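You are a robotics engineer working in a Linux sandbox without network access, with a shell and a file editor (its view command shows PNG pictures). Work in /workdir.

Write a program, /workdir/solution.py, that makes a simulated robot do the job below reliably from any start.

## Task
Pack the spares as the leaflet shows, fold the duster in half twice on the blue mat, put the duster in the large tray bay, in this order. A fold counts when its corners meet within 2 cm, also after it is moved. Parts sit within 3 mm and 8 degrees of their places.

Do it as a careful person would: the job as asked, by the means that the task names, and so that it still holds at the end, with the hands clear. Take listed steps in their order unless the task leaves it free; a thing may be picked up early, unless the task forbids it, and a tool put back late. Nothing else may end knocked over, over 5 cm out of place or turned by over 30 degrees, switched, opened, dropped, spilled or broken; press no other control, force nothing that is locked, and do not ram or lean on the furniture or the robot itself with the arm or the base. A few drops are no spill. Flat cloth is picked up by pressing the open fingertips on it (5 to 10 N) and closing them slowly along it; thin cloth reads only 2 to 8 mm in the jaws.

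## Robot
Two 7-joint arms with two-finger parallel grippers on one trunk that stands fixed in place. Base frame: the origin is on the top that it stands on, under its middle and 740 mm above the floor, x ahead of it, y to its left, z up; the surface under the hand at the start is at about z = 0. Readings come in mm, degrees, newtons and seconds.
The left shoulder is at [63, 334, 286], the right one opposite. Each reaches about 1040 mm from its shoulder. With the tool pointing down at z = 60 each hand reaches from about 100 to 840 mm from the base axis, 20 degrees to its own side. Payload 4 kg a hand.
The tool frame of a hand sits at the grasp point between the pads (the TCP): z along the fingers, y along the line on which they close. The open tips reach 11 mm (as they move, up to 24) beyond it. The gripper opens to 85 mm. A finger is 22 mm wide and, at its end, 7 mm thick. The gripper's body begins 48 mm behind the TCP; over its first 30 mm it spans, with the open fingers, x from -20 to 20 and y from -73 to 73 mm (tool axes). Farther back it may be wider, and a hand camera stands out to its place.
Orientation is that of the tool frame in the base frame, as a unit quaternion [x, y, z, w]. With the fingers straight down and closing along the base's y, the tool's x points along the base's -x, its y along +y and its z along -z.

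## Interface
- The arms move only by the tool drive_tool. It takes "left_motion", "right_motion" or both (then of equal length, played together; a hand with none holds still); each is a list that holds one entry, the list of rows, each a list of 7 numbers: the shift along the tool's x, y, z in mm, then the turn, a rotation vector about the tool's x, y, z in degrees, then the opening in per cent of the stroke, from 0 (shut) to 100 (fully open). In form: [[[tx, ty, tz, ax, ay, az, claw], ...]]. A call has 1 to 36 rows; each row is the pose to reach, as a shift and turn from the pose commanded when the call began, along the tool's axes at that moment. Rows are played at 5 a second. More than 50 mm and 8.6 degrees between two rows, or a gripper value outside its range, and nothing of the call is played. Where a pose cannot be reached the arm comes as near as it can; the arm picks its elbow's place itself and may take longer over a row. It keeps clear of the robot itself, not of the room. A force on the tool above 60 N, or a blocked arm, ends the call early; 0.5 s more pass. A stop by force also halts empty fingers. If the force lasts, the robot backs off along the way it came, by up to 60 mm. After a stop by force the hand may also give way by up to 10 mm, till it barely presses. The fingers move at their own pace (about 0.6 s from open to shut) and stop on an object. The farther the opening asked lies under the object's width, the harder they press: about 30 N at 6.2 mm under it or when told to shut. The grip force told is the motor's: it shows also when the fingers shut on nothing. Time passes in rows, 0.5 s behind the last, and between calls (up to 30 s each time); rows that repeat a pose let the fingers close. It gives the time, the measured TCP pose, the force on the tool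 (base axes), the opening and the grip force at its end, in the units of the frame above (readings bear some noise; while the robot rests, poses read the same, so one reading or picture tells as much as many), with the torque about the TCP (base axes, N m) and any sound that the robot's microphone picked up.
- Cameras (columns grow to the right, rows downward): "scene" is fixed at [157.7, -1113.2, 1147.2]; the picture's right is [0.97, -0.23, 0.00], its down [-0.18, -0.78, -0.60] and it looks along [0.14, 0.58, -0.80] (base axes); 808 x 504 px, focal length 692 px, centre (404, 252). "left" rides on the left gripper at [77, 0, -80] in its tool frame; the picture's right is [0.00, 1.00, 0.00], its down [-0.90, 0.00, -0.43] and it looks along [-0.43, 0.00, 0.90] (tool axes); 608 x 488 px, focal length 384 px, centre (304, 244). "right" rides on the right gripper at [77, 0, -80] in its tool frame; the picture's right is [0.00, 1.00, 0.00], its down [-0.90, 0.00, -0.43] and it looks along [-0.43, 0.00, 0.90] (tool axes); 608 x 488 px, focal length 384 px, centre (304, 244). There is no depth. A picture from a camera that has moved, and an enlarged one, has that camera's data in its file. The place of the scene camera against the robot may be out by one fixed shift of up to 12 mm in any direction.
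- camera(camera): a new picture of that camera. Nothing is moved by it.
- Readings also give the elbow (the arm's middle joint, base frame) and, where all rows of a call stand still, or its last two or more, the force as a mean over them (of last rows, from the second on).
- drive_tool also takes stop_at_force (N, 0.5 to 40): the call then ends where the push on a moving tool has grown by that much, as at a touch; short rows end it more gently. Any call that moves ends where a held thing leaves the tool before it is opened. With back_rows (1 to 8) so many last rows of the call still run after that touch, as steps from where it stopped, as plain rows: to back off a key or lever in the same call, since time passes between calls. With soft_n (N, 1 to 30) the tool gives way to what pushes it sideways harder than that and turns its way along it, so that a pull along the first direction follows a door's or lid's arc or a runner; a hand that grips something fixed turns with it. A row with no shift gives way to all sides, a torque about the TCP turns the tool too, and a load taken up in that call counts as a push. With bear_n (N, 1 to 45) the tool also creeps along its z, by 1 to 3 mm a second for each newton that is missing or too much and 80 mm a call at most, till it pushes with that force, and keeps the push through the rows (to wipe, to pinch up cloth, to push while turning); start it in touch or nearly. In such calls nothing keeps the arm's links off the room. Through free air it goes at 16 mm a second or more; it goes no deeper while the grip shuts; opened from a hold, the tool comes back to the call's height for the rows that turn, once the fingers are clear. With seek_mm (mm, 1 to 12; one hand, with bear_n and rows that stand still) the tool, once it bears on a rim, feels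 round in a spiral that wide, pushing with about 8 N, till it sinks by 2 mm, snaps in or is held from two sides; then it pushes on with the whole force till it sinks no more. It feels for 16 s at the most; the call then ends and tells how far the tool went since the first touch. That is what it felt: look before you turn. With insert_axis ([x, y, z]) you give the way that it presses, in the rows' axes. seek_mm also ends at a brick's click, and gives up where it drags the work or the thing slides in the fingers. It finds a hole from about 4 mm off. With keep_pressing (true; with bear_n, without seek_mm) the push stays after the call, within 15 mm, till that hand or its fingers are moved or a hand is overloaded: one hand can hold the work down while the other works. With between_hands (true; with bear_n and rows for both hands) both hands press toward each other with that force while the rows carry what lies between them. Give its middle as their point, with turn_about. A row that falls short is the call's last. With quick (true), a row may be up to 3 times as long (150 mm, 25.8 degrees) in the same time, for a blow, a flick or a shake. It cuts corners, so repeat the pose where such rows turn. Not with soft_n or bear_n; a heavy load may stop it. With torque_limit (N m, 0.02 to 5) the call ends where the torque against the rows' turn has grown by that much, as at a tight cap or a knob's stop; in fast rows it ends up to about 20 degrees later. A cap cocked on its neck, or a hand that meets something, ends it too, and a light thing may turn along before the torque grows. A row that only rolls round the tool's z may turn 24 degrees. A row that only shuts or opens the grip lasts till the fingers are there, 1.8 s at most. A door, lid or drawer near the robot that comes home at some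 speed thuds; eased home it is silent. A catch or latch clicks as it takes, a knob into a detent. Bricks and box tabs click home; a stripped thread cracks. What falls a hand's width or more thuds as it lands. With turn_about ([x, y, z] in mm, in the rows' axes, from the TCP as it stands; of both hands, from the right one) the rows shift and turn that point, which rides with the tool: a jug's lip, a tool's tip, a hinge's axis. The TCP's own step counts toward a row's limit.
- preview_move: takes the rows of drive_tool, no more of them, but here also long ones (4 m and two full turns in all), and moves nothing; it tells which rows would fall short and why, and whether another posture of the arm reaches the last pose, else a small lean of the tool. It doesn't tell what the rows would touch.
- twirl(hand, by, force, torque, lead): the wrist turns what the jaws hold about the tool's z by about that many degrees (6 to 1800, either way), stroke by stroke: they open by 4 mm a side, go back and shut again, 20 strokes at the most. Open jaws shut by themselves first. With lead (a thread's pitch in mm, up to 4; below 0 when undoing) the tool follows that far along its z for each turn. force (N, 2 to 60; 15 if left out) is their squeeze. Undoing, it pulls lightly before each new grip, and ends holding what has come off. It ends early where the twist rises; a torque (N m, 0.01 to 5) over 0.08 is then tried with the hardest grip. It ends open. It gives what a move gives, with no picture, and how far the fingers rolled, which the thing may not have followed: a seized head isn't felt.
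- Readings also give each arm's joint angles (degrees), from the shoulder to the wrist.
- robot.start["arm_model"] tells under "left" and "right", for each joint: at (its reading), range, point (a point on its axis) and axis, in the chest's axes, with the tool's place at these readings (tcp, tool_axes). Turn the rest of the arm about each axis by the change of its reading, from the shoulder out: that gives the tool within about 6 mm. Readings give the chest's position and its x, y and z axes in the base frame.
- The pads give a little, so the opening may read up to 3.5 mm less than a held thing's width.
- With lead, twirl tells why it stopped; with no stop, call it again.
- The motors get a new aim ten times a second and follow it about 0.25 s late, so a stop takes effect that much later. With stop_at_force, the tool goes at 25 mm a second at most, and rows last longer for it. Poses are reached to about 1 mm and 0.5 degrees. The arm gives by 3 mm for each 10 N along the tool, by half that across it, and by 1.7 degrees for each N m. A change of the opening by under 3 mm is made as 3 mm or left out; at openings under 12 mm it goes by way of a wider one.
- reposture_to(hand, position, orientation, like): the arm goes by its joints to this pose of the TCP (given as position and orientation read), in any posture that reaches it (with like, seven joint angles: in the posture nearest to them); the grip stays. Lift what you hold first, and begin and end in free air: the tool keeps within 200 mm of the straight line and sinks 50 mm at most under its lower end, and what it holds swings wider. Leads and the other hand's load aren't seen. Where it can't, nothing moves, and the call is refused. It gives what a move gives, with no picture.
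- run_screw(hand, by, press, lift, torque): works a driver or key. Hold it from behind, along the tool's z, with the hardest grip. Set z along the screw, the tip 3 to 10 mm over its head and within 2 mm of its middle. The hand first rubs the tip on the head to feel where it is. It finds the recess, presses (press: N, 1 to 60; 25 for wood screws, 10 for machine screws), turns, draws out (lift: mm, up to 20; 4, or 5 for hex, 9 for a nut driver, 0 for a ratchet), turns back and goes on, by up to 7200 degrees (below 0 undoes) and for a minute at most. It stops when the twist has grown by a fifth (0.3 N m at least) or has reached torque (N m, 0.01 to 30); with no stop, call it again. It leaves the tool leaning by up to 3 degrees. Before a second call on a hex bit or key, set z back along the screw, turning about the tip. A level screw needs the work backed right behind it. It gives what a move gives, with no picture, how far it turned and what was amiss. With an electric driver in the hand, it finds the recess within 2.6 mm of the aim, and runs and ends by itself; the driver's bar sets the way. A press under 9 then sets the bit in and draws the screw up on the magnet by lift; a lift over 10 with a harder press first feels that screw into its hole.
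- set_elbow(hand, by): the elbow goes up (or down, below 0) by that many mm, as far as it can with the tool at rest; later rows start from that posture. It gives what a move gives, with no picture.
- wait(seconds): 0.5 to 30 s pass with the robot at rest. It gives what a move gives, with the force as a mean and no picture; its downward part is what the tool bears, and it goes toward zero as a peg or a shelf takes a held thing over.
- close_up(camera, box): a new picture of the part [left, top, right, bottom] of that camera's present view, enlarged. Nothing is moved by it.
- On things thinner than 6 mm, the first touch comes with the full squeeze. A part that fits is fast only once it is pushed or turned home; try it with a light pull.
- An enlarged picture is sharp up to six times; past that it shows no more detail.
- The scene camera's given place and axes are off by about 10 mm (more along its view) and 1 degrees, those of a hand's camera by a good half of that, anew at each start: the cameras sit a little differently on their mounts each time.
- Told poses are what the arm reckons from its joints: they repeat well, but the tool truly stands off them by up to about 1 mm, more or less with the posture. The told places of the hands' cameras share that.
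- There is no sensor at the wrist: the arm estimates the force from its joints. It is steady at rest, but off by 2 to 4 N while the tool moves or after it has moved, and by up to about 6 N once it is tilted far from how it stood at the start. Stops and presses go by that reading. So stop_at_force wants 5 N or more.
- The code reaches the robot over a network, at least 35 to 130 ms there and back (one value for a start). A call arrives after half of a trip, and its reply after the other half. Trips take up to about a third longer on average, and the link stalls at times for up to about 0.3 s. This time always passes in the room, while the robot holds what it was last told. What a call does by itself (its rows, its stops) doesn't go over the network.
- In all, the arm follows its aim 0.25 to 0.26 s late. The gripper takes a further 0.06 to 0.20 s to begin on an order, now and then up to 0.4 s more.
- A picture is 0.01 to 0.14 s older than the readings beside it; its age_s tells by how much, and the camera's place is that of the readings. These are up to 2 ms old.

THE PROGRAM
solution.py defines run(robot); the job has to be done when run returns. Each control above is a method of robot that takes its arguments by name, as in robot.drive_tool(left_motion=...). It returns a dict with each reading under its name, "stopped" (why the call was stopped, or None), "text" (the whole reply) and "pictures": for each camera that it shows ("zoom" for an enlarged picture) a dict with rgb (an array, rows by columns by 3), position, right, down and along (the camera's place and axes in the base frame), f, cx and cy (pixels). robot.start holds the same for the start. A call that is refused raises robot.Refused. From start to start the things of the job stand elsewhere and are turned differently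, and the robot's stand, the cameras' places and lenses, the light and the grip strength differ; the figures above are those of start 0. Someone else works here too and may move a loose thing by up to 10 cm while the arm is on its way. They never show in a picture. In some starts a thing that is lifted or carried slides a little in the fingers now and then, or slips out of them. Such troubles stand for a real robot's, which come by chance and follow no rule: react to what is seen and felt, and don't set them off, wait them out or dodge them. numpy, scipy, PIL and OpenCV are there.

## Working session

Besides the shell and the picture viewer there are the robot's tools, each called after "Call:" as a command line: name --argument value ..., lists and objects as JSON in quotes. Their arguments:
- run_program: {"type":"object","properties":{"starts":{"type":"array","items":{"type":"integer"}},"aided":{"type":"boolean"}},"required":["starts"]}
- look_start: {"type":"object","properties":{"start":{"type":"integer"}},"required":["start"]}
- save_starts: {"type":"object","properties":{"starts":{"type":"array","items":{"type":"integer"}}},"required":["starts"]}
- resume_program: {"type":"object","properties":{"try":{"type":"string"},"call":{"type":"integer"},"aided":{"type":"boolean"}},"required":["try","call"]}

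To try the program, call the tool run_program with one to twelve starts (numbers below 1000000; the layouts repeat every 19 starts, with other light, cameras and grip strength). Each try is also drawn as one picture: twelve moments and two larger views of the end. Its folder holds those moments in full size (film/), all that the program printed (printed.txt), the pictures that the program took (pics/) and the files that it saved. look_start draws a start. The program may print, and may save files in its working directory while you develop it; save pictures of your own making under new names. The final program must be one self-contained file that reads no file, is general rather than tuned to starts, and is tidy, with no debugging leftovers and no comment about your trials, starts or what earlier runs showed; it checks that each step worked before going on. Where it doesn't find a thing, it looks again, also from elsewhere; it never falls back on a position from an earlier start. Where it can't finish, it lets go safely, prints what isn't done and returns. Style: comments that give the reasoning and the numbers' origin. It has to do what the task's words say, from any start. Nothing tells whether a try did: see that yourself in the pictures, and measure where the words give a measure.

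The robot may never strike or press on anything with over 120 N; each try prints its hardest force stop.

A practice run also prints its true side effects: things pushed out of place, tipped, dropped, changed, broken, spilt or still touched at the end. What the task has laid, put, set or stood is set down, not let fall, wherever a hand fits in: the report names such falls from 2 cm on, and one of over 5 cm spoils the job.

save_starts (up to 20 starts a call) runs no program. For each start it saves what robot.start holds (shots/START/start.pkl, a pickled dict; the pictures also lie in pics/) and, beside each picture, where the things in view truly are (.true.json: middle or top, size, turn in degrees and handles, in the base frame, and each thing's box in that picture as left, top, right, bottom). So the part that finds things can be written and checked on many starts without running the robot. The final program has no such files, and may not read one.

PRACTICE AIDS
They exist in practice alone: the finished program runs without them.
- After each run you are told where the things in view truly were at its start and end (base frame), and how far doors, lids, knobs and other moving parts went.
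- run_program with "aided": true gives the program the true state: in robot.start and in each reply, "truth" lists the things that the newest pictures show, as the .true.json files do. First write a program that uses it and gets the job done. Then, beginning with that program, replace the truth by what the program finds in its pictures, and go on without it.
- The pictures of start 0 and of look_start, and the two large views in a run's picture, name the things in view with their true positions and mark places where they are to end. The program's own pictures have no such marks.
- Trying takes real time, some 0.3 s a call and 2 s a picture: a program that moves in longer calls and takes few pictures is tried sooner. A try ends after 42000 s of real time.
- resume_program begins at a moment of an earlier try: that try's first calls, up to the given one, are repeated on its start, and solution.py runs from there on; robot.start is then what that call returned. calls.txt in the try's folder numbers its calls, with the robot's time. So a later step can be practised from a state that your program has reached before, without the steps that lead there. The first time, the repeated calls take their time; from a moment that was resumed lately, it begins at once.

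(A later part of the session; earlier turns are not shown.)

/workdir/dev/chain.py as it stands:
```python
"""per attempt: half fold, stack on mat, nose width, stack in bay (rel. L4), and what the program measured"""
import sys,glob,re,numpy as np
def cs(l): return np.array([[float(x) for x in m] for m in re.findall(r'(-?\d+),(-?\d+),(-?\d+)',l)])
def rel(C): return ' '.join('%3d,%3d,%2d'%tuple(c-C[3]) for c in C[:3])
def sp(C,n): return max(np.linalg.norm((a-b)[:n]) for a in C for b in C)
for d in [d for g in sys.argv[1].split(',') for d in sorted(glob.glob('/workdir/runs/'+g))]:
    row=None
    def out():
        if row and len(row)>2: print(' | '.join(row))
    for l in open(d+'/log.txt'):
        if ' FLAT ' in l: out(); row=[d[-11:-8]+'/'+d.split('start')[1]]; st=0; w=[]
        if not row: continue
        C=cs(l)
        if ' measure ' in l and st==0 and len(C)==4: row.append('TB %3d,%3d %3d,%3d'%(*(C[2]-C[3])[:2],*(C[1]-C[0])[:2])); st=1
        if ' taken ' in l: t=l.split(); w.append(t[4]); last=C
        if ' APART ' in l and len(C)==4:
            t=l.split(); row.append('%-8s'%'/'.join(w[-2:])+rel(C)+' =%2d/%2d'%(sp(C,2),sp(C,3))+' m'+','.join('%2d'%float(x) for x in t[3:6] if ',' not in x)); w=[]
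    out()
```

Call:
run_program --starts '[95,96,97,98,99,100,101,102,103,104,105,106]' --aided true

```text
start 95: the program ran to its end; ended at 1020 s after 443 calls; force stops 0; side effects: none; picture: runs/200_start95/film.png
truly, at the start (base frame, mm): spares tray middle [389.0, -438.0, 12.0], turned -45.0 degrees; red wire nozzle middle [609.0, -462.0, 23.0], turned -26.0 degrees; yellow wire nozzle middle [434.0, -600.0, 23.0], turned -18.0 degrees; green wire nozzle middle [576.0, -572.0, 23.0], turned -57.0 degrees; spare sensor middle [660.0, -409.0, 23.0], turned -68.0 degrees; oil dropper middle [600.0, -630.0, 37.0], turned -82.0 degrees; grease pot middle [522.0, -691.0, 16.0], turned -14.0 degrees; test wire spool middle [541.0, -516.0, 17.0], turned -57.0 degrees; fuse pack middle [498.0, -552.0, 16.0], turned -34.0 degrees; duster middle [184.0, -192.0, 23.0], its own corners [[86.0, -217.0, 16.0], [173.0, -241.0, 5.0], [193.0, -240.0, 18.0], [220.0, -118.0, 4.0]], 24% lying open; blue mat top [159.0, -201.0, 3.0], turned -45.0 degrees; large tray bay top [344.0, -483.0, 4.0], turned -45.0 degrees; leaflet middle [567.0, -94.0, 133.0], turned -63.0 degrees
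truly, at the end (base frame, mm): spares tray middle [389.0, -438.0, 12.0], turned -45.0 degrees; red wire nozzle middle [609.0, -462.0, 23.0], turned -26.0 degrees; yellow wire nozzle middle [434.0, -600.0, 23.0], turned -18.0 degrees; green wire nozzle middle [576.0, -572.0, 23.0], turned -57.0 degrees; spare sensor middle [660.0, -409.0, 23.0], turned -68.0 degrees; oil dropper middle [600.0, -630.0, 37.0], turned -82.0 degrees; grease pot middle [522.0, -691.0, 16.0], turned -14.0 degrees; test wire spool middle [541.0, -516.0, 17.0], turned -57.0 degrees; fuse pack middle [498.0, -552.0, 16.0], turned -34.0 degrees; duster middle [249.0, -133.0, 9.0], its own corners [[201.0, -63.0, 25.0], [102.0, -86.0, 4.0], [214.0, -309.0, 17.0], [395.0, -174.0, 8.0]], 71% lying open; blue mat top [159.0, -201.0, 3.0], turned -45.0 degrees; large tray bay top [344.0, -483.0, 4.0], turned -45.0 degrees
The duster is not folded neatly enough.
An attempt at the duster broke off: practice limit.
An attempt at the duster broke off: practice limit.
An attempt at the duster broke off: practice limit.
An attempt at the duster broke off: practice limit.
Not done: the duster is not folded and put away (it does not lie in the bay with its corners together).

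start 96: the program ran to its end; ended at 1015 s after 437 calls; force stops 0; side effects: none; picture: runs/200_start96/film.png
truly, at the start (base frame, mm): spares tray middle [354.0, -403.0, 12.0], turned -45.0 degrees; red wire nozzle middle [577.0, -396.0, 23.0], turned -83.0 degrees; yellow wire nozzle middle [415.0, -602.0, 23.0], turned -61.0 degrees; green wire nozzle middle [588.0, -547.0, 23.0], turned -43.0 degrees; spare sensor middle [564.0, -450.0, 23.0], turned -37.0 degrees; oil dropper middle [628.0, -462.0, 37.0], turned -27.0 degrees; grease pot middle [480.0, -595.0, 16.0], turned -67.0 degrees; test wire spool middle [499.0, -496.0, 17.0], turned -12.0 degrees; fuse pack middle [359.0, -629.0, 16.0], turned -25.0 degrees; duster middle [148.0, -157.0, 23.0], its own corners [[51.0, -182.0, 16.0], [137.0, -205.0, 5.0], [158.0, -205.0, 18.0], [185.0, -83.0, 4.0]], 24% lying open; blue mat top [124.0, -166.0, 3.0], turned -45.0 degrees; large tray bay top [309.0, -448.0, 4.0], turned -45.0 degrees; leaflet middle [586.0, -112.0, 133.0], turned -34.0 degrees
truly, at the end (base frame, mm): spares tray middle [354.0, -403.0, 12.0], turned -45.0 degrees; red wire nozzle middle [577.0, -396.0, 23.0], turned -83.0 degrees; yellow wire nozzle middle [415.0, -602.0, 23.0], turned -61.0 degrees; green wire nozzle middle [588.0, -547.0, 23.0], turned -43.0 degrees; spare sensor middle [564.0, -450.0, 23.0], turned -37.0 degrees; oil dropper middle [628.0, -462.0, 37.0], turned -27.0 degrees; grease pot middle [480.0, -595.0, 16.0], turned -67.0 degrees; test wire spool middle [499.0, -496.0, 17.0], turned -12.0 degrees; fuse pack middle [359.0, -629.0, 16.0], turned -25.0 degrees; duster middle [213.0, -93.0, 11.0], its own corners [[106.0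, -31.0, 4.0], [96.0, -62.0, 16.0], [224.0, -213.0, 16.0], [296.0, -189.0, 4.0]], 48% lying open; blue mat top [124.0, -166.0, 3.0], turned -45.0 degrees; large tray bay top [309.0, -448.0, 4.0], turned -45.0 degrees
The duster is not folded neatly enough.
The duster is not folded neatly enough.
An attempt at the duster broke off: practice limit.
An attempt at the duster broke off: practice limit.
An attempt at the duster broke off: practice limit.
An attempt at the duster broke off: practice limit.
Not done: the duster is not folded and put away (it does not lie in the bay with its corners together).

start 97: the program ran to its end; ended at 1031 s after 434 calls; force stops 0; side effects: none; picture: runs/200_start97/film.png
truly, at the start (base frame, mm): spares tray middle [389.0, -438.0, 12.0], turned -45.0 degrees; red wire nozzle middle [576.0, -645.0, 23.0], turned -29.0 degrees; yellow wire nozzle middle [417.0, -675.0, 23.0], turned -8.0 degrees; green wire nozzle middle [534.0, -682.0, 23.0], turned -29.0 degrees; spare sensor middle [574.0, -487.0, 23.0], turned -34.0 degrees; oil dropper middle [662.0, -529.0, 37.0], turned -29.0 degrees; grease pot middle [477.0, -666.0, 16.0], turned -54.0 degrees; test wire spool middle [530.0, -533.0, 17.0], turned -51.0 degrees; fuse pack middle [506.0, -614.0, 16.0], turned -10.0 degrees; duster middle [184.0, -192.0, 23.0], its own corners [[86.0, -217.0, 16.0], [173.0, -241.0, 5.0], [193.0, -240.0, 18.0], [220.0, -118.0, 4.0]], 24% lying open; blue mat top [159.0, -201.0, 3.0], turned -45.0 degrees; large tray bay top [344.0, -483.0, 4.0], turned -45.0 degrees; leaflet middle [563.0, -163.0, 133.0], turned -52.0 degrees
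truly, at the end (base frame, mm): spares tray middle [389.0, -438.0, 12.0], turned -45.0 degrees; red wire nozzle middle [576.0, -645.0, 23.0], turned -29.0 degrees; yellow wire nozzle middle [417.0, -675.0, 23.0], turned -8.0 degrees; green wire nozzle middle [534.0, -682.0, 23.0], turned -29.0 degrees; spare sensor middle [574.0, -487.0, 23.0], turned -34.0 degrees; oil dropper middle [662.0, -529.0, 37.0], turned -29.0 degrees; grease pot middle [477.0, -666.0, 16.0], turned -54.0 degrees; test wire spool middle [530.0, -533.0, 17.0], turned -51.0 degrees; fuse pack middle [506.0, -614.0, 16.0], turned -10.0 degrees; duster middle [259.0, -95.0, 12.0], its own corners [[415.0, -168.0, 2.0], [230.0, -141.0, 4.0], [215.0, 20.0, 10.0], [184.0, -179.0, 23.0]], 45% lying open; blue mat top [159.0, -201.0, 3.0], turned -45.0 degrees; large tray bay top [344.0, -483.0, 4.0], turned -45.0 degrees; leaflet middle [566.0, -162.0, 133.0], turned -53.0 degrees
The duster is not folded neatly enough.
An attempt at the duster broke off: practice limit.
An attempt at the duster broke off: practice limit.
An attempt at the duster broke off: practice limit.
An attempt at the duster broke off: practice limit.
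Not done: the duster is not folded and put away (it does not lie in the bay with its corners together).

start 98: the program ran to its end; ended at 1010 s after 442 calls; force stops 0; side effects: none; picture: runs/200_start98/film.png
truly, at the start (base frame, mm): spares tray middle [389.0, -438.0, 12.0], turned -45.0 degrees; red wire nozzle middle [581.0, -627.0, 23.0], turned -62.0 degrees; yellow wire nozzle middle [387.0, -651.0, 23.0], turned -61.0 degrees; green wire nozzle middle [572.0, -583.0, 23.0], turned -32.0 degrees; spare sensor middle [640.0, -463.0, 23.0], turned -20.0 degrees; oil dropper middle [648.0, -558.0, 37.0], turned -32.0 degrees; grease pot middle [454.0, -704.0, 16.0], turned -15.0 degrees; test wire spool middle [543.0, -535.0, 17.0], turned -78.0 degrees; fuse pack middle [472.0, -638.0, 16.0], turned -56.0 degrees; duster middle [184.0, -192.0, 23.0], its own corners [[86.0, -217.0, 16.0], [173.0, -241.0, 5.0], [193.0, -240.0, 18.0], [220.0, -118.0, 4.0]], 24% lying open; blue mat top [159.0, -202.0, 3.0], turned -45.0 degrees; large tray bay top [344.0, -483.0, 4.0], turned -45.0 degrees; leaflet middle [614.0, -140.0, 133.0], turned -54.0 degrees
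truly, at the end (base frame, mm): spares tray middle [389.0, -438.0, 12.0], turned -45.0 degrees; red wire nozzle middle [581.0, -627.0, 23.0], turned -62.0 degrees; yellow wire nozzle middle [387.0, -651.0, 23.0], turned -61.0 degrees; green wire nozzle middle [572.0, -583.0, 23.0], turned -32.0 degrees; spare sensor middle [640.0, -463.0, 23.0], turned -20.0 degrees; oil dropper middle [648.0, -558.0, 37.0], turned -32.0 degrees; grease pot middle [454.0, -704.0, 16.0], turned -15.0 degrees; test wire spool middle [543.0, -535.0, 17.0], turned -78.0 degrees; fuse pack middle [472.0, -638.0, 16.0], turned -56.0 degrees; duster middle [221.0, -130.0, 11.0], its own corners [[145.0, -10.0, 10.0], [148.0, -224.0, 4.0], [375.0, -226.0, 17.0], [179.0, -110.0, 4.0]], 64% lying open; blue mat top [159.0, -202.0, 3.0], turned -45.0 degrees; large tray bay top [344.0, -483.0, 4.0], turned -45.0 degrees; leaflet middle [614.0, -140.0, 133.0], turned -54.0 degrees
The duster is not folded neatly enough.
An attempt at the duster broke off: practice limit.
An attempt at the duster broke off: practice limit.
An attempt at the duster broke off: practice limit.
An attempt at the duster broke off: practice limit.
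Not done: the duster is not folded and put away (it does not lie in the bay with its corners together).

start 99: the program ran to its end; ended at 1048 s after 454 calls; force stops 0; side effects: none; picture: runs/200_start99/film.png
truly, at the start (base frame, mm): spares tray middle [354.0, -403.0, 12.0], turned -45.0 degrees; red wire nozzle middle [575.0, -557.0, 23.0], turned -39.0 degrees; yellow wire nozzle middle [421.0, -592.0, 23.0], turned -28.0 degrees; green wire nozzle middle [384.0, -618.0, 23.0], turned -31.0 degrees; spare sensor middle [600.0, -439.0, 23.0], turned -41.0 degrees; oil dropper middle [596.0, -509.0, 37.0], turned -61.0 degrees; grease pot middle [436.0, -653.0, 16.0], turned -18.0 degrees; test wire spool middle [504.0, -490.0, 17.0], turned -46.0 degrees; fuse pack middle [447.0, -523.0, 16.0], turned -40.0 degrees; duster middle [148.0, -157.0, 23.0], its own corners [[51.0, -182.0, 16.0], [137.0, -205.0, 5.0], [158.0, -205.0, 18.0], [185.0, -83.0, 4.0]], 24% lying open; blue mat top [124.0, -166.0, 3.0], turned -45.0 degrees; large tray bay top [309.0, -448.0, 4.0], turned -45.0 degrees; leaflet middle [580.0, -166.0, 133.0], turned -54.0 degrees
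truly, at the end (base frame, mm): spares tray middle [354.0, -403.0, 12.0], turned -45.0 degrees; red wire nozzle middle [575.0, -557.0, 23.0], turned -39.0 degrees; yellow wire nozzle middle [421.0, -592.0, 23.0], turned -28.0 degrees; green wire nozzle middle [384.0, -618.0, 23.0], turned -31.0 degrees; spare sensor middle [600.0, -439.0, 23.0], turned -41.0 degrees; oil dropper middle [596.0, -509.0, 37.0], turned -61.0 degrees; grease pot middle [436.0, -653.0, 16.0], turned -18.0 degrees; test wire spool middle [504.0, -490.0, 17.0], turned -46.0 degrees; fuse pack middle [447.0, -523.0, 16.0], turned -40.0 degrees; duster middle [236.0, -110.0, 10.0], its own corners [[87.0, -184.0, 9.0], [187.0, 58.0, 13.0], [238.0, -173.0, 5.0], [331.0, -194.0, 8.0]], 59% lying open; blue mat top [124.0, -166.0, 3.0], turned -45.0 degrees; large tray bay top [309.0, -448.0, 4.0], turned -45.0 degrees; leaflet middle [580.0, -166.0, 133.0], turned -54.0 degrees
The duster is not folded neatly enough.
The duster is not folded neatly enough.
An attempt at the duster broke off: practice limit.
An attempt at the duster broke off: practice limit.
An attempt at the duster broke off: practice limit.
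An attempt at the duster broke off: practice limit.
Not done: the duster is not folded and put away (it does not lie in the bay with its corners together).

start 100: the program ran to its end; ended at 1021 s after 463 calls; force stops 0; side effects: none; picture: runs/200_start100/film.png
truly, at the start (base frame, mm): spares tray middle [389.0, -438.0, 12.0], turned -45.0 degrees; red wire nozzle middle [598.0, -586.0, 23.0], turned -48.0 degrees; yellow wire nozzle middle [369.0, -655.0, 23.0], turned -57.0 degrees; green wire nozzle middle [518.0, -644.0, 23.0], turned -29.0 degrees; spare sensor middle [606.0, -453.0, 23.0], turned -54.0 degrees; oil dropper middle [685.0, -488.0, 37.0], turned -16.0 degrees; grease pot middle [466.0, -682.0, 16.0], turned -34.0 degrees; test wire spool middle [532.0, -559.0, 17.0], turned -41.0 degrees; fuse pack middle [566.0, -499.0, 16.0], turned -11.0 degrees; duster middle [184.0, -192.0, 23.0], its own corners [[86.0, -217.0, 16.0], [173.0, -241.0, 5.0], [193.0, -240.0, 18.0], [220.0, -118.0, 4.0]], 24% lying open; blue mat top [159.0, -201.0, 3.0], turned -45.0 degrees; large tray bay top [344.0, -483.0, 4.0], turned -45.0 degrees; leaflet middle [588.0, -138.0, 133.0], turned -33.0 degrees
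truly, at the end (base frame, mm): spares tray middle [389.0, -438.0, 12.0], turned -45.0 degrees; red wire nozzle middle [598.0, -586.0, 23.0], turned -48.0 degrees; yellow wire nozzle middle [369.0, -655.0, 23.0], turned -57.0 degrees; green wire nozzle middle [518.0, -644.0, 23.0], turned -29.0 degrees; spare sensor middle [606.0, -453.0, 23.0], turned -54.0 degrees; oil dropper middle [685.0, -488.0, 37.0], turned -16.0 degrees; grease pot middle [466.0, -682.0, 16.0], turned -34.0 degrees; test wire spool middle [532.0, -559.0, 17.0], turned -41.0 degrees; fuse pack middle [566.0, -499.0, 16.0], turned -11.0 degrees; duster middle [196.0, -100.0, 8.0], its own corners [[198.0, -13.0, 11.0], [200.0, -18.0, 4.0], [203.0, -10.0, 17.0], [195.0, -20.0, 4.0]], 28% lying open; blue mat top [159.0, -201.0, 3.0], turned -45.0 degrees; large tray bay top [344.0, -483.0, 4.0], turned -45.0 degrees; leaflet middle [588.0, -138.0, 133.0], turned -33.0 degrees
The duster is not folded neatly enough.
The duster is not folded neatly enough.
An attempt at the duster broke off: practice limit.
An attempt at the duster broke off: practice limit.
An attempt at the duster broke off: practice limit.
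An attempt at the duster broke off: practice limit.
Not done: the duster is not folded and put away (it does not lie in the bay with its corners together).

start 101: the program ran to its end; ended at 1024 s after 436 calls; force stops 0; side effects: none; picture: runs/200_start101/film.png
truly, at the start (base frame, mm): spares tray middle [389.0, -438.0, 12.0], turned -45.0 degrees; red wire nozzle middle [615.0, -475.0, 23.0], turned -31.0 degrees; yellow wire nozzle middle [413.0, -666.0, 23.0], turned -77.0 degrees; green wire nozzle middle [561.0, -465.0, 23.0], turned -75.0 degrees; spare sensor middle [615.0, -416.0, 23.0], turned -34.0 degrees; oil dropper middle [577.0, -654.0, 37.0], turned -20.0 degrees; grease pot middle [475.0, -702.0, 16.0], turned -46.0 degrees; test wire spool middle [552.0, -526.0, 17.0], turned -35.0 degrees; fuse pack middle [452.0, -638.0, 16.0], turned -69.0 degrees; duster middle [184.0, -192.0, 23.0], its own corners [[86.0, -217.0, 16.0], [173.0, -241.0, 5.0], [193.0, -240.0, 18.0], [220.0, -118.0, 4.0]], 24% lying open; blue mat top [159.0, -202.0, 3.0], turned -45.0 degrees; large tray bay top [344.0, -483.0, 4.0], turned -45.0 degrees; leaflet middle [606.0, -135.0, 133.0], turned -55.0 degrees
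truly, at the end (base frame, mm): spares tray middle [389.0, -438.0, 12.0], turned -45.0 degrees; red wire nozzle middle [615.0, -475.0, 23.0], turned -31.0 degrees; yellow wire nozzle middle [413.0, -666.0, 23.0], turned -77.0 degrees; green wire nozzle middle [561.0, -465.0, 23.0], turned -75.0 degrees; spare sensor middle [615.0, -416.0, 23.0], turned -34.0 degrees; oil dropper middle [577.0, -654.0, 37.0], turned -20.0 degrees; grease pot middle [475.0, -702.0, 16.0], turned -46.0 degrees; test wire spool middle [552.0, -526.0, 17.0], turned -35.0 degrees; fuse pack middle [452.0, -638.0, 16.0], turned -69.0 degrees; duster middle [184.0, -208.0, 8.0], its own corners [[233.0, -261.0, 4.0], [9.0, -152.0, 8.0], [237.0, -38.0, 9.0], [335.0, -265.0, 4.0]], 75% lying open; blue mat top [159.0, -202.0, 3.0], turned -45.0 degrees; large tray bay top [344.0, -483.0, 4.0], turned -45.0 degrees
The duster is not folded neatly enough.
An attempt at the duster broke off: practice limit.
An attempt at the duster broke off: practice limit.
An attempt at the duster broke off: practice limit.
An attempt at the duster broke off: practice limit.
Not done: the duster is not folded and put away (it does not lie in the bay with its corners together).

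start 102: the program ran to its end; ended at 1047 s after 452 calls; force stops 0; side effects: none; picture: runs/200_start102/film.png
truly, at the start (base frame, mm): spares tray middle [354.0, -403.0, 12.0], turned -45.0 degrees; red wire nozzle middle [575.0, -561.0, 23.0], turned -18.0 degrees; yellow wire nozzle middle [359.0, -650.0, 23.0], turned -48.0 degrees; green wire nozzle middle [539.0, -516.0, 23.0], turned -22.0 degrees; spare sensor middle [571.0, -323.0, 23.0], turned -23.0 degrees; oil dropper middle [484.0, -583.0, 37.0], turned -52.0 degrees; grease pot middle [453.0, -638.0, 16.0], turned -64.0 degrees; test wire spool middle [504.0, -468.0, 17.0], turned -46.0 degrees; fuse pack middle [433.0, -551.0, 16.0], turned -58.0 degrees; duster middle [148.0, -157.0, 23.0], its own corners [[51.0, -182.0, 16.0], [137.0, -205.0, 5.0], [158.0, -205.0, 18.0], [185.0, -83.0, 4.0]], 24% lying open; blue mat top [124.0, -166.0, 3.0], turned -45.0 degrees; large tray bay top [309.0, -448.0, 4.0], turned -45.0 degrees; leaflet middle [614.0, -134.0, 133.0], turned -49.0 degrees
truly, at the end (base frame, mm): spares tray middle [354.0, -403.0, 12.0], turned -45.0 degrees; red wire nozzle middle [575.0, -561.0, 23.0], turned -18.0 degrees; yellow wire nozzle middle [359.0, -650.0, 23.0], turned -48.0 degrees; green wire nozzle middle [539.0, -516.0, 23.0], turned -22.0 degrees; spare sensor middle [571.0, -323.0, 23.0], turned -23.0 degrees; oil dropper middle [484.0, -583.0, 37.0], turned -52.0 degrees; grease pot middle [453.0, -638.0, 16.0], turned -64.0 degrees; test wire spool middle [504.0, -468.0, 17.0], turned -46.0 degrees; fuse pack middle [433.0, -551.0, 16.0], turned -58.0 degrees; duster middle [225.0, -58.0, 12.0], its own corners [[153.0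, -139.0, 4.0], [348.0, -127.0, 19.0], [129.0, -116.0, 21.0], [159.0, 44.0, 41.0]], 40% lying open; blue mat top [124.0, -166.0, 3.0], turned -45.0 degrees; large tray bay top [309.0, -448.0, 4.0], turned -45.0 degrees
The duster is not folded neatly enough.
An attempt at the duster broke off: practice limit.
An attempt at the duster broke off: practice limit.
An attempt at the duster broke off: practice limit.
An attempt at the duster broke off: practice limit.
Not done: the duster is not folded and put away (it does not lie in the bay with its corners together).

start 103: the program ran to its end; ended at 1013 s after 439 calls; force stops 0; side effects: none; picture: runs/200_start103/film.png
truly, at the start (base frame, mm): spares tray middle [389.0, -438.0, 12.0], turned -45.0 degrees; red wire nozzle middle [523.0, -565.0, 23.0], turned -50.0 degrees; yellow wire nozzle middle [429.0, -642.0, 23.0], turned -41.0 degrees; green wire nozzle middle [532.0, -613.0, 23.0], turned -33.0 degrees; spare sensor middle [596.0, -472.0, 23.0], turned -55.0 degrees; oil dropper middle [643.0, -579.0, 37.0], turned -14.0 degrees; grease pot middle [455.0, -700.0, 16.0], turned -74.0 degrees; test wire spool middle [551.0, -527.0, 17.0], turned -66.0 degrees; fuse pack middle [458.0, -602.0, 16.0], turned -45.0 degrees; duster middle [184.0, -192.0, 23.0], its own corners [[86.0, -217.0, 16.0], [173.0, -241.0, 5.0], [193.0, -240.0, 18.0], [220.0, -118.0, 4.0]], 24% lying open; blue mat top [159.0, -202.0, 3.0], turned -45.0 degrees; large tray bay top [344.0, -483.0, 4.0], turned -45.0 degrees; leaflet middle [577.0, -136.0, 133.0], turned -48.0 degrees
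truly, at the end (base frame, mm): spares tray middle [389.0, -438.0, 12.0], turned -45.0 degrees; red wire nozzle middle [523.0, -565.0, 23.0], turned -50.0 degrees; yellow wire nozzle middle [429.0, -642.0, 23.0], turned -41.0 degrees; green wire nozzle middle [532.0, -613.0, 23.0], turned -33.0 degrees; spare sensor middle [596.0, -472.0, 23.0], turned -55.0 degrees; oil dropper middle [643.0, -579.0, 37.0], turned -14.0 degrees; grease pot middle [455.0, -700.0, 16.0], turned -74.0 degrees; test wire spool middle [551.0, -527.0, 17.0], turned -66.0 degrees; fuse pack middle [458.0, -602.0, 16.0], turned -45.0 degrees; duster middle [300.0, -115.0, 13.0], its own corners [[312.0, -232.0, 4.0], [319.0, -210.0, 15.0], [213.0, -4.0, 4.0], [243.0, -33.0, 4.0]], 34% lying open; blue mat top [159.0, -202.0, 3.0], turned -45.0 degrees; large tray bay top [344.0, -483.0, 4.0], turned -45.0 degrees; leaflet middle [577.0, -136.0, 133.0], turned -48.0 degrees
The duster is not folded neatly enough.
The duster is not folded neatly enough.
An attempt at the duster broke off: practice limit.
An attempt at the duster broke off: practice limit.
An attempt at the duster broke off: practice limit.
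An attempt at the duster broke off: practice limit.
Not done: the duster is not folded and put away (it does not lie in the bay with its corners together).

start 104: the program ran to its end; ended at 1016 s after 421 calls; force stops 0; side effects: none; picture: runs/200_start104/film.png
truly, at the start (base frame, mm): spares tray middle [354.0, -403.0, 12.0], turned -45.0 degrees; red wire nozzle middle [556.0, -579.0, 23.0], turned -59.0 degrees; yellow wire nozzle middle [342.0, -650.0, 23.0], turned -50.0 degrees; green wire nozzle middle [552.0, -517.0, 23.0], turned -19.0 degrees; spare sensor middle [527.0, -463.0, 23.0], turned -31.0 degrees; oil dropper middle [606.0, -474.0, 37.0], turned -43.0 degrees; grease pot middle [410.0, -589.0, 16.0], turned -84.0 degrees; test wire spool middle [490.0, -496.0, 17.0], turned -53.0 degrees; fuse pack middle [462.0, -541.0, 16.0], turned -55.0 degrees; duster middle [148.0, -157.0, 23.0], its own corners [[51.0, -182.0, 16.0], [137.0, -205.0, 5.0], [158.0, -205.0, 18.0], [185.0, -83.0, 4.0]], 24% lying open; blue mat top [124.0, -166.0, 3.0], turned -45.0 degrees; large tray bay top [309.0, -448.0, 4.0], turned -45.0 degrees; leaflet middle [575.0, -81.0, 133.0], turned -63.0 degrees
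truly, at the end (base frame, mm): spares tray middle [354.0, -403.0, 12.0], turned -45.0 degrees; red wire nozzle middle [556.0, -579.0, 23.0], turned -59.0 degrees; yellow wire nozzle middle [342.0, -650.0, 23.0], turned -50.0 degrees; green wire nozzle middle [552.0, -517.0, 23.0], turned -19.0 degrees; spare sensor middle [527.0, -463.0, 23.0], turned -31.0 degrees; oil dropper middle [606.0, -474.0, 37.0], turned -43.0 degrees; grease pot middle [410.0, -589.0, 16.0], turned -84.0 degrees; test wire spool middle [490.0, -496.0, 17.0], turned -53.0 degrees; fuse pack middle [462.0, -541.0, 16.0], turned -55.0 degrees; duster middle [190.0, -139.0, 6.0], its own corners [[380.0, -156.0, 9.0], [207.0, 29.0, 11.0], [7.0, -125.0, 12.0], [167.0, -320.0, 18.0]], 95% lying open; blue mat top [124.0, -166.0, 3.0], turned -45.0 degrees; large tray bay top [309.0, -448.0, 4.0], turned -45.0 degrees
The duster is not folded neatly enough.
An attempt at the duster broke off: practice limit.
An attempt at the duster broke off: practice limit.
An attempt at the duster broke off: practice limit.
An attempt at the duster broke off: practice limit.
Not done: the duster is not folded and put away (it does not lie in the bay with its corners together).

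start 105: the program ran to its end; ended at 1011 s after 447 calls; force stops 0; side effects: none; picture: runs/200_start105/film.png
truly, at the start (base frame, mm): spares tray middle [354.0, -403.0, 12.0], turned -45.0 degrees; red wire nozzle middle [553.0, -585.0, 23.0], turned -61.0 degrees; yellow wire nozzle middle [408.0, -583.0, 23.0], turned -62.0 degrees; green wire nozzle middle [376.0, -639.0, 23.0], turned -57.0 degrees; spare sensor middle [549.0, -464.0, 23.0], turned -45.0 degrees; oil dropper middle [599.0, -555.0, 37.0], turned -60.0 degrees; grease pot middle [427.0, -663.0, 16.0], turned -32.0 degrees; test wire spool middle [489.0, -510.0, 17.0], turned -55.0 degrees; fuse pack middle [451.0, -550.0, 16.0], turned -40.0 degrees; duster middle [148.0, -157.0, 23.0], its own corners [[51.0, -182.0, 16.0], [137.0, -205.0, 5.0], [158.0, -205.0, 18.0], [185.0, -83.0, 4.0]], 24% lying open; large tray bay top [309.0, -448.0, 4.0], turned -45.0 degrees; leaflet middle [590.0, -187.0, 133.0], turned -44.0 degrees
truly, at the end (base frame, mm): spares tray middle [354.0, -403.0, 12.0], turned -45.0 degrees; red wire nozzle middle [553.0, -585.0, 23.0], turned -61.0 degrees; yellow wire nozzle middle [408.0, -583.0, 23.0], turned -62.0 degrees; green wire nozzle middle [376.0, -639.0, 23.0], turned -57.0 degrees; spare sensor middle [549.0, -464.0, 23.0], turned -45.0 degrees; oil dropper middle [599.0, -555.0, 37.0], turned -60.0 degrees; grease pot middle [427.0, -663.0, 16.0], turned -32.0 degrees; test wire spool middle [489.0, -510.0, 17.0], turned -55.0 degrees; fuse pack middle [451.0, -550.0, 16.0], turned -40.0 degrees; duster middle [202.0, -94.0, 12.0], its own corners [[226.0, -274.0, 4.0], [197.0, -157.0, 17.0], [174.0, 72.0,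 1.0], [178.0, -88.0, 5.0]], 34% lying open; blue mat top [124.0, -166.0, 3.0], turned -45.0 degrees; large tray bay top [309.0, -448.0, 4.0], turned -45.0 degrees; leaflet middle [592.0, -186.0, 133.0], turned -45.0 degrees
The duster is not folded neatly enough.
An attempt at the duster broke off: practice limit.
An attempt at the duster broke off: practice limit.
An attempt at the duster broke off: practice limit.
An attempt at the duster broke off: practice limit.
Not done: the duster is not folded and put away (it does not lie in the bay with its corners together).

start 106: the program ran to its end; ended at 1045 s after 465 calls; force stops 0; side effects: none; picture: runs/200_start106/film.png
truly, at the start (base frame, mm): spares tray middle [354.0, -403.0, 12.0], turned -45.0 degrees; red wire nozzle middle [521.0, -623.0, 23.0], turned -38.0 degrees; yellow wire nozzle middle [402.0, -568.0, 23.0], turned -74.0 degrees; green wire nozzle middle [565.0, -534.0, 23.0], turned -72.0 degrees; spare sensor middle [593.0, -405.0, 23.0], turned -43.0 degrees; oil dropper middle [672.0, -420.0, 37.0], turned -43.0 degrees; grease pot middle [377.0, -630.0, 16.0], turned -66.0 degrees; test wire spool middle [503.0, -507.0, 17.0], turned -62.0 degrees; fuse pack middle [476.0, -572.0, 16.0], turned -38.0 degrees; duster middle [148.0, -157.0, 23.0], its own corners [[51.0, -182.0, 16.0], [137.0, -205.0, 5.0], [158.0, -205.0, 18.0], [185.0, -83.0, 4.0]], 24% lying open; blue mat top [124.0, -166.0, 3.0], turned -45.0 degrees; large tray bay top [309.0, -448.0, 4.0], turned -45.0 degrees; leaflet middle [603.0, -113.0, 133.0], turned -47.0 degrees
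truly, at the end (base frame, mm): spares tray middle [354.0, -403.0, 12.0], turned -45.0 degrees; red wire nozzle middle [521.0, -623.0, 23.0], turned -38.0 degrees; yellow wire nozzle middle [402.0, -568.0, 23.0], turned -74.0 degrees; green wire nozzle middle [565.0, -534.0, 23.0], turned -72.0 degrees; spare sensor middle [593.0, -405.0, 23.0], turned -43.0 degrees; oil dropper middle [672.0, -420.0, 37.0], turned -43.0 degrees; grease pot middle [377.0, -630.0, 16.0], turned -66.0 degrees; test wire spool middle [503.0, -507.0, 17.0], turned -62.0 degrees; fuse pack middle [476.0, -572.0, 16.0], turned -38.0 degrees; duster middle [189.0, -137.0, 6.0], its own corners [[195.0, 54.0, 15.0], [6.0, -127.0, 15.0], [183.0, -324.0, 17.0], [376.0, -147.0, 18.0]], 97% lying open; blue mat top [124.0, -166.0, 3.0], turned -45.0 degrees; large tray bay top [309.0, -448.0, 4.0], turned -45.0 degrees
The duster is not folded neatly enough.
The duster is not folded neatly enough.
An attempt at the duster broke off: practice limit.
An attempt at the duster broke off: practice limit.
An attempt at the duster broke off: practice limit.
An attempt at the duster broke off: practice limit.
Not done: the duster is not folded and put away (it does not lie in the bay with its corners together).
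```

```bash
cd /workdir; python3 dev/chain.py '200_*'; for d in runs/200_*; do echo ${d:13} $(grep -E "FLAT|VERDICT|REDO|unfold|felt" $d/log.txt | sed -E 's/^\[[0-9]+\] +//; s/ -?[0-9]+,-?[0-9]+,-?[0-9]+//g; s/\[.*\]//' | head -12 | tr '\n' ';'); done; cat dev/sp.py
```

```text
00_/100 | TB -13,-20 -19,  7 | 3.2     -13, -7, 9  -7, -2,10  -7,-12,-3 =14/17 m 8,14 | 6.8      -6, -4, 8  -3, -2, 7  -3, -9,-4 = 9/13 m 6, 4,12
00_/100 | TB  -6, -3 -19, -5 | 6        -3,  8,13  -2, -5, 0  -5,  2, 7 =13/18 m 5,27
00_/101 | TB -11,  0 -18, 18 | 2.9     -15, -1,10  -9, 10,13  -9,  2, 0 =15/18 m 3,10 | 4.4      -9,  1,13  -7,  9,14  -9,  4, 0 =11/18 m 8,10,11
00_/103 | TB  -6,  3 -16, 16 | 7.9/4    -6,  2,23 -13, 11, 6  -2,  9, 3 =17/23 m 3,14
00_/104 | TB   1, -1  17, 25 | 2.9       6, -4,23 -14,  2, 7   1,  0, 2 =20/26 m12,11
00_/105 | TB -20, -1 -20,  8 | 3.2     -25,  8,13 -21,  8,-1 -20,  4, 1 =26/29 m 8,12
00_/106 | TB  22,  3  19,-19 | 3.1      -7, -1, 6 -11, -1, 2  -5, -4, 0 =11/11 m 6,11 | 6.5      -2,  5, 9  -1,  8, 4  -2, -5, 1 =13/13 m 2, 2,12
200/95 | TB  14,-17   8,-16 | 5.3      -5,-10,-5 -14,-17,-5   2,-27,-10 =27/28 m 6,12 | 8.1       9, -9,-5  -3,-18,-2  11,-27,-8 =29/30 m11,16,13
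200/96 | TB   6, -8  15, 32 | 3.2       9,  7,26 -21,  7, 5  -2, -1, 3 =30/36 m 6,22
200/96 | TB -19,-21 -17, -3 | 3.2      -4, 14,14 -20,  1,13  -1, 21,16 =27/27 m 5,18
200/97 | TB   4,  7  -1,  0 | 8.4/2.9  -2,  1,12  -4,  1,11   1,  3, 1 = 5/12 m 7,10 | 7.2       5, -3,10  -3, -2,10  -1,  1, 2 = 8/11 m 7, 7,13
200/98 | TB   4, -1 -17,  4 | 8.5/3.6  19, -2, 6   2, -1, 5  -6, -1,10 =25/25 m15,10
200/99 | TB  20, -3   1,  0 | 4.8      -3, -2,13 -11, 11, 1  17, -6,-1 =32/32 m 1,15
200/99 | TB   2,  7 -12,  4 | 7.6/7.9  18,  2,18  18,  5, 5  -6,  2, 3 =24/28 m18,11
t100 FLAT 301 |382;felt 4.2 3.8 |16;VERDICT True 523;REDO 523;FLAT 889 |383;REDO 1017;REDO 1021;REDO 1021;REDO 1021;REDO 1021;
t101 FLAT 336 |378;felt 4.1 3.9 |18;VERDICT True 532;REDO 532;REDO 1024;REDO 1024;REDO 1024;REDO 1024;
t102 REDO 795;REDO 1047;REDO 1047;REDO 1047;REDO 1047;
t103 FLAT 517 |383;unfold;REDO 614;FLAT 762 |383;REDO 923;REDO 1013;REDO 1013;REDO 1013;REDO 1013;
t104 FLAT 715 |387;REDO 811;REDO 1016;REDO 1016;REDO 1016;REDO 1016;
t105 FLAT 800 |384;felt 3.9 4.3 |32;REDO 944;REDO 1011;REDO 1011;REDO 1011;REDO 1011;
t106 FLAT 283 |383;felt 3.7 3.8 |12;VERDICT True 508;REDO 508;FLAT 882 |378;unfold;REDO 994;REDO 1045;REDO 1045;REDO 1045;REDO 1045;
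t95 FLAT 351 |379;felt 3.7 3.9 |31;VERDICT False 562;REDO 562;REDO 1020;REDO 1020;REDO 1020;REDO 1020;
t96 FLAT 267 |379;REDO 392;FLAT 755 |363;REDO 877;REDO 1015;REDO 1015;REDO 1015;REDO 1015;
t97 FLAT 267 |375;felt 3.9 3.6 |10;VERDICT True 464;REDO 464;REDO 1031;REDO 1031;REDO 1031;REDO 1031;
t98 FLAT 595 |380;REDO 704;REDO 1010;REDO 1010;REDO 1010;REDO 1010;
t99 FLAT 375 |378;REDO 502;FLAT 731 |381;REDO 841;REDO 1048;REDO 1048;REDO 1048;REDO 1048;
import re,sys,glob
for f in sorted(glob.glob(f'/workdir/runs/{sys.argv[1]}/log.txt'),key=lambda f:int(re.search(r'start(\d+)',f).group(1))):
    print(re.search(r'start(\d+)',f).group(1), end=': '); last=None
    for l in open(f):
        n=[float(x) for x in re.findall(r'-?\d+\.?\d*',l)][1:]
        if 'flat?' in l:
            t=f'{n[0]:.2f}'[1:] if n[0]<.995 else '1'
            if n[0]>.88: t+=f'/{max(n[5:9]):.0f}/{min(n[1:5]):.0f}'
            if t!=last: print(t,end=' ')
            last=t
        elif ' pair' in l: print('P'+('f' if min(n[6],n[8])>130 else 'n' if max(n[6],n[8])<20 else ''),end=' '); last=None
        elif ' drag' in l: print('D',end=' '); last=None
        elif ' tail' in l: print('t',end=' ')
        elif 'singly' in l: print('singly',end=' ')
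        elif 'REDO' in l or 'FLAT' in l: print('\n   ',*l.split()[1:3],end=': ')
    print()
```

```bash
cd /workdir && python3 dev/sp.py '200_*' | cut -c1-420
```

```text
95: .22 D t .44 P .51 .99/12/261 1/11/261 1/11/263 1/12/263 Pf 1/12/263 .96/21/243 Pn .96/21/243 .98/11/258 .99/8/260 
    FLAT 351: 
    REDO 562: .26 D .22 D t .23 D t .23 D t .25 D t .15 D .14 D t .18 D t .15 D t .59 P .60 
    REDO 1020: 
    REDO 1020: 
    REDO 1020: 
    REDO 1020: 
96: .23 D t .45 P .47 .65 P .65 .95/7/257 .97/10/259 .97/8/259 
    FLAT 267: 
    REDO 392: .29 D t .36 P .37 .46 P .45 .99/10/256 1/16/266 .98/28/259 1/36/272 Pn 1/36/272 .97/29/264 .96/13/258 .97/9/259 .98/9/258 
    FLAT 755: 
    REDO 877: .24 D t .32 P .32 .52 
    REDO 1015: 
    REDO 1015: 
    REDO 1015: 
    REDO 1015: 
97: .22 D t .41 Pf .42 .43 P .43 .80 Pf .80 .98/6/260 
    FLAT 267: 
    REDO 464: .25 D .23 D t .30 P .30 .63 P .63 .75 P .75 .96/19/258 .97/18/262 .99/18/261 .95/28/247 .87 Pf .87 .84 Pf .84 singly t .40 D t 
    REDO 1031: 
    REDO 1031: 
    REDO 1031: 
    REDO 1031: 
98: .23 D t .41 P .45 .76 Pf .76 .90/12/226 .91/8/220 Pf .91/8/220 singly .40 P .48 .46 D t .43 P .48 .86 Pf .86 .99/10/261 .99/11/261 1/7/272 
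    FLAT 595: 
    REDO 704: .27 D t .28 D .22 D .27 D .22 D t .44 Pf .46 .56 
    REDO 1010: 
    REDO 1010: 
    REDO 1010: 
    REDO 1010: 
99: .21 D t .31 D t .46 P .49 .96/19/254 .99/17/260 .99/14/262 .99/14/263 Pf .99/14/263 .95/7/256 .96/10/265 .97/6/264 
    FLAT 375: 
    REDO 502: .27 D t .45 P .44 .45 P .47 .98/11/262 1/9/264 
    FLAT 731: 
    REDO 841: .28 D t .34 P .34 .44 P .42 
    REDO 1048: 
    REDO 1048: 
    REDO 1048: 
    REDO 1048: 
100: .22 D t .41 D t .56 P .60 .98/15/260 .99/19/262 .99/5/262 
    FLAT 301: 
    REDO 523: .25 D .20 D t .49 P .49 .67 P .67 .93/14/249 .98/23/256 1/19/270 Pn 1/19/270 1/16/266 1/10/270 .99/12/263 .99/5/260 
    FLAT 889: 
    REDO 1017: 
    REDO 1021: 
    REDO 1021: 
    REDO 1021: 
    REDO 1021: 
101: .22 D t .44 P .47 .66 P .66 .96/11/253 .96/5/256 Pn .96/5/256 .96/9/254 .97/8/261 
    FLAT 336: 
    REDO 532: .22 D .24 D .24 D t .28 D t singly t .61 P .61 singly .32 P .32 .49 D t .51 P .48 
    REDO 1024: 
    REDO 1024: 
    REDO 1024: 
    REDO 1024: 
102: .22 D t .25 D t .43 P .52 .84 Pn .84 .97/15/247 Pf .97/15/247 1/20/270 1/12/271 P 1/12/271 .98/20/265 .99/23/268 1/23/269 Pf 1/23/269 .98/24/263 .98/17/263 .99/19/261 .95/30/253 .94/22/232 Pf .94/22/232 .99/22/265 .96/22/258 .97/23/263 .97/24/263 P .97/24/263 .99/23/265 .99/24/265 D .20 D t .21 D t 
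    REDO 795: .41 D t singly t singly t .44 D t 
    REDO 1047: 
    REDO 1047: 
    REDO 1047: 
    REDO 1047: 
103: .22 D t .41 P .44 .96/8/256 Pf .96/8/256 singly .47 P .50 .47 D t .39 P .39 .84 Pn .84 .97/18/265 .98/7/265 
    FLAT 517: 
    REDO 614: .83 Pn .83 .97/13/257 .97/5/258 .97/4/252 Pf .97/4/252 1/8/270 
    FLAT 762: 
    REDO 923: .26 D t .33 
    REDO 1013: 
    REDO 1013: 
    REDO 1013: 
    REDO 1013: 
104: .22 D t .36 Pf .39 .43 D t .47 P .50 .97/14/259 1/17/268 1/16/273 Pf 1/16/273 .94/19/256 .97/30/264 Pn .97/30/264 .98/26/259 .78 P .78 .96/12/249 .97/7/248 .99/7/255 Pf .99/7/255 .99/11/261 .99/14/259 1/9/267 1/10/266 
    FLAT 715: 
    REDO 811: .26 D t .41 P .43 .79 P .79 
    REDO 1016: 
    REDO 1016: 
    REDO 1016: 
    REDO 1016: 
105: .22 D t .42 D t .43 D t .52 P .53 .66 P .66 .98/10/249 Pn .98/10/249 1/20/260 Pf 1/20/260 singly .40 D t .43 D t .53 P .56 .95/11/255 .95/8/255 .95/6/262 
    FLAT 800: 
    REDO 944: .27 D t 
    REDO 1011: 
    REDO 1011: 
    REDO 1011: 
    REDO 1011: 
106: .22 D t .46 P .49 .96/11/253 .96/9/252 .97/10/255 .97/8/255 Pf .97/8/255 1/9/263 1/9/267 
    FLAT 283: 
    REDO 508: .23 D .12 D t .20 D t .30 D t .36 Pf .38 .42 P .46 .86 P .86 1/9/264 1/6/266 
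    FLAT 882: 
    REDO 994: .87 Pn .87 
    REDO 1045: 
    REDO 1045: 
    REDO 1045: 
    REDO 1045: 
```

```bash
cd /workdir && python3 dev/sp.py '198_*' | grep -v REDO | cut -c1-200; for f in a_head b_see c_move d_bench f_outline; do diff dev/src_ctx22/$f.py dev/src/$f.py; done; diff dev/src_ctx22/g_fold.py dev/src/g_fold.py | grep -E "^[0-9]" | tr '\n' ' '
```

```text
44: .22 D t .43 P .44 .48 P .52 .67 P .67 .82 P .82 .98/10/262 1/6/264 
    FLAT 382: 
45: .22 D t .36 P .45 .92/16/244 .93/9/243 .93/6/242 .93/7/244 Pf .93/7/244 .95/9/252 .96/7/252 Pf .96/7/252 .96/12/256 .96/5/251 .97/6/261 
    FLAT 404: 
46: .23 D t .38 Pf .40 .45 P .43 .98/11/249 Pf .98/11/249 .98/13/259 1/6/265 
    FLAT 402: 
47: .23 D t .43 P .46 .91/22/230 .86 P .86 .95/13/248 1/14/267 .99/40/267 .98/42/262 Pf .98/42/262 1/28/270 1/28/268 1/30/262 Pf 1/30/262 1/24/269 1/10/271 1/8/271 
    FLAT 447: 
48: .23 D t .40 P .42 .91/18/221 P .91/18/221 .96/11/247 .99/7/248 .99/4/255 Pf .99/4/255 1/12/263 1/2/266 
    FLAT 341: 
49: .22 D t .17 D t .45 P .43 .73 P .73 .95/7/259 .96/7/260 
    FLAT 287: 
50: .22 D .17 D t .26 D t .40 P .40 .50 P .52 .77 P .77 singly t .41 P .49 .95/11/243 .95/7/244 
51: .22 D t .43 P .47 .85 P .85 .97/16/254 .99/16/259 .99/12/258 .99/12/259 Pf .99/12/259 .96/15/230 1/12/250 .98/8/249 
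    FLAT 408: 
52: .22 D t .43 P .46 .75 P .75 .97/12/254 1/9/271 1/5/268 
    FLAT 282: 
53: .22 D t .45 P .52 .96/9/261 .96/6/260 
    FLAT 188: 
54: .22 D t .50 P .56 1/6/261 
    FLAT 180: 
55: .23 D t .48 P .53 1/9/268 1/4/266 
    FLAT 187: 
9a10,11 10a13 466c469 468,469c471,473 474,479c478,481 555c557 576,588c578,585 590,593c587,616 600,614c623 617c626 619c628 622c631 624c633 627c636 636,638c645,648 652,654c662,663 667c676 673c682 676,677c685,696 679,680c698,707 
```

```bash
cd /workdir && cat dev/clip.py | head -40; ls dev; ls runs/200_start95/pics | head -20; sed -n '/REDO 562/,$p' runs/200_start95/log.txt | cut -c1-110 | head -70
```

```text
import sys,glob,json,os,pickle,re,numpy as np,cv2
sys.path.insert(0,'/workdir/dev'); import main as M
from PIL import Image
def pics(d):
    calls=[int(l.split()[0]) for l in open(d+'/calls.txt') if l.split()[-1]=='camera']
    ps=sorted([p for p in glob.glob(d+'/pics/*.png') if not os.path.basename(p).startswith('000')],key=lambda p:int(os.path.basename(p).split('_')[0]))
    return dict(zip(calls,ps))
def view(d,p):
    b=pickle.load(open(d+'/bench.pkl','rb')); h='left' if 'left' in os.path.basename(p) else 'right'
    j=json.load(open(p[:-4]+'.json')); j['rgb']=np.array(Image.open(p).convert('RGB'))
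    return M.View(j,b['mount'][h],b['white'][h]),b,h
if __name__=='__main__':
  for d in [d for g in sys.argv[1].split(',') for d in sorted(glob.glob('/workdir/runs/'+g))]:
    m=pics(d); cs=sorted({int(l[1:l.index(']')]) for l in open(d+'/log.txt') if ' truth ' in l}); R=[]
    for c in cs[::max(len(cs)//10,1)]:
        if c not in m or 'scene' in m[c]: continue
        v,b,h=view(d,m[c]); o=(v.bg<-0.75)&(v.rg>0.3); w=(abs(v.bg+.4)<.15)&(abs(v.rg-.2)<.15)
        if o.sum()>3000 and h=='left': R.append((np.median(v.rg[o]),np.median(v.bg[o]),(v.rgb[o][:,0]>251).mean(),np.percentile(v.bg[w],3),np.percentile(v.rg[w],97),(v.rgb[w][:,0]>251).mean()))
    if R: R=np.array(R); print(d[-11:],np.round(b['white']['left'],2),'rg %.2f..%.2f bg %.2f..%.2f clip %.2f | wood bg %.2f rg %.2f clip %.2f'%(R[:,0].min(),R[:,0].max(),R[:,1].min(),R[:,1].max(),R[:,2].max(),R[:,3].min(),R[:,4].max(),R[:,5].max()))
__pycache__
base.py
base2.py
batch.py
bay.py
build.sh
chain.py
cl.py
clip.py
cset.py
draws.py
droptest.py
dv.py
ears.py
ed.py
even.py
even2.py
ex.py
ex2.py
ex3.py
ex4.py
ex5.py
ex6.py
ex7.py
ex8.py
exn.py
f.sh
f1.py
f2.py
final.py
flats.py
halves.py
harness.py
hw.py
lays.py
lg.sh
main.py
maskchk.py
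maskchk2.py
mc.py
mend7.py
mends.py
mends2.py
mends3.py
mends4.py
mends5.py
mends6.py
mk.sh
mont.py
once.py
opens.py
ov.py
page.py
q.py
quarters.py
r.sh
replay.py
shots.py
sides.py
snag.py
sp.py
src
src_16a
src_ctx11
src_ctx12
src_ctx13
src_ctx14
src_ctx15
src_ctx17
src_ctx18
src_ctx19
src_ctx20
src_ctx21
src_ctx22
src_ctx23
src_ctx9
st.py
stack.py
t.sh
tiles.py
v0.py
x2.py
000_left.json
000_left.png
000_right.json
000_right.png
000_scene.json
000_scene.png
005_right.json
005_right.png
008_right.json
008_right.png
010_right.json
010_right.png
012_right.json
012_right.png
015_right.json
015_right.png
018_right.json
018_right.png
022_left.json
022_left.png
[255]  REDO 562
[258]  truth 273,-20,13 285,-11,10 276,-2,15 287,-29,7 |31
[261]  truth 273,-20,13 285,-11,10 276,-2,15 287,-29,7 |31
[264]  truth 273,-20,13 285,-11,10 276,-2,15 287,-29,7 |31
[264]  flat? 0.26 [136.9 139.3 135.1 138.9] [1.5 5.  0.5 2.1] 3.6
[265]  drag right [ 381.4 -111.9] 178.86
[269]   pinched ('r', 31, 5.3)
[278]  truth 74,187,4 104,188,8 29,107,8 62,141,10 |110
[280]  truth 74,187,4 104,188,8 29,107,8 62,141,10 |110
[280]  flat? 0.22 [103.2 133.9 191.3 119. ] [19.8 14.4 28.3 18.6] 15.38
[281]  drag left [ 73.4 101.4] 218.35
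[285]   pinched ('l', 33, 3.6)
[290]  tail [-31.7 109.3] 53.39 0
[295]  truth -29,223,7 -22,178,4 -130,216,1 -62,206,9 |114
[295]  flat? 0.23 [142.1 109.1 130.9 149.5] [ 9.2 13.4  0.1 12.9] 16.37
[296]  drag left [-44.7 120.6] 180.7
[301]   pinched ('l', 32, 4.5)
[306]  tail [-38.8 110.7] 60.12 0
[311]  truth -58,158,52 -72,169,23 -25,98,4 -51,149,12 |88
[311]  flat? 0.23 [147.  182.1  97.3 134.2] [18.8 20.9 11.7  5.9] 21.57
[312]  drag left [-63.6 100.7] 209.24
[316]   pinched ('l', 29, 2.5)
[321]  tail [-27.4  73.7] 100.32 4.5
[326]  truth -5,77,33 10,68,17 -129,138,11 -19,95,21 |156
[326]  flat? 0.25 [172.2  86.4 196.3 118.8] [21.   8.3  2.9 18.4] 19.97
[327]  drag left [ -3.5 102.2] 144.65
[332]   pinched ('l', 31, 6.7)
[337]  tail [-108.8  164.3] 123.04 0
[342]  truth -142,172,43 -134,153,15 -135,129,9 -157,178,38 |61
[342]  flat? 0.15 [103.9  67.3 124.4 134.1] [15.9  3.6  0.8 16. ] 16.7
[343]  drag left [-119.2  169.2] 173.4
[346]   pinched ('l', 38, 6.7)
[356]  truth -171,188,23 -196,206,39 -126,107,4 -147,193,8 |126
[356]  flat? 0.14 [113.  154.9 121.1  49.9] [ 1.9  2.5 30.4  8.9] 14.7
[357]  drag left [-104.5  148.1] 190.45
[361]   pinched ('l', 36, 7.6)
[366]  tail [-50.7 159.2] 68.95 0
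[371]  truth -107,137,9 -47,141,4 -189,163,4 -91,134,10 |144
[371]  flat? 0.18 [143.3 112.1  81.2 137.2] [10.7  7.2  3.3  8.3] 14.88
[372]  drag left [-72.6 171. ] 174.51
[376]   pinched ('l', 31, 5.3)
[381]  tail [-107.1  161.3] 114.93 0
[386]  truth -77,118,4 -150,142,6 -183,165,5 -168,158,28 |117
[386]  flat? 0.15 [ 88.7  67.7 132.  164.1] [ 2.   7.1  5.3 32.4] 16.77
[387]  drag left [-98.5 140.5] 210.6
[392]   pinched ('l', 33, 4.5)
[397]  tail [99.2 97. ] 99.74 0
[402]   pinched ('r', 28, 2.5)
[404]   taut 270 None 0.78
[406]   held 3.6 2.5
[411]  truth -181,138,27 -82,112,4 160,187,5 15,11,13 |346
[411]  flat? 0.59 [314.   68.  265.4 268.7] [10.4  1.3 12.1 19.9] 34.47
[417]  truth -181,138,27 -83,112,4 160,185,5 12,50,14 |346
[423]  truth -173,114,26 -85,109,4 163,181,4 17,-12,10 |343
[424]  pair 0.78 0.15 0.66 0 0 [-134.3  159.5] [ 8.1 -9.4] 85 85 23
[424]  flat? 0.6 [290.6  87.7 263.9 282.3] [19.7 18.4  5.8 32.4] 24.75
[424]   same 1
[432]   pinched ('l', 29, 2.0) ('r', 30, 6.7)
[434]   taut 243.27 stop 3.39
[436]   held 2 2.5
[443]  REDO 1020
[443]  REDO 1020
[443]  REDO 1020
[443]  REDO 1020
```

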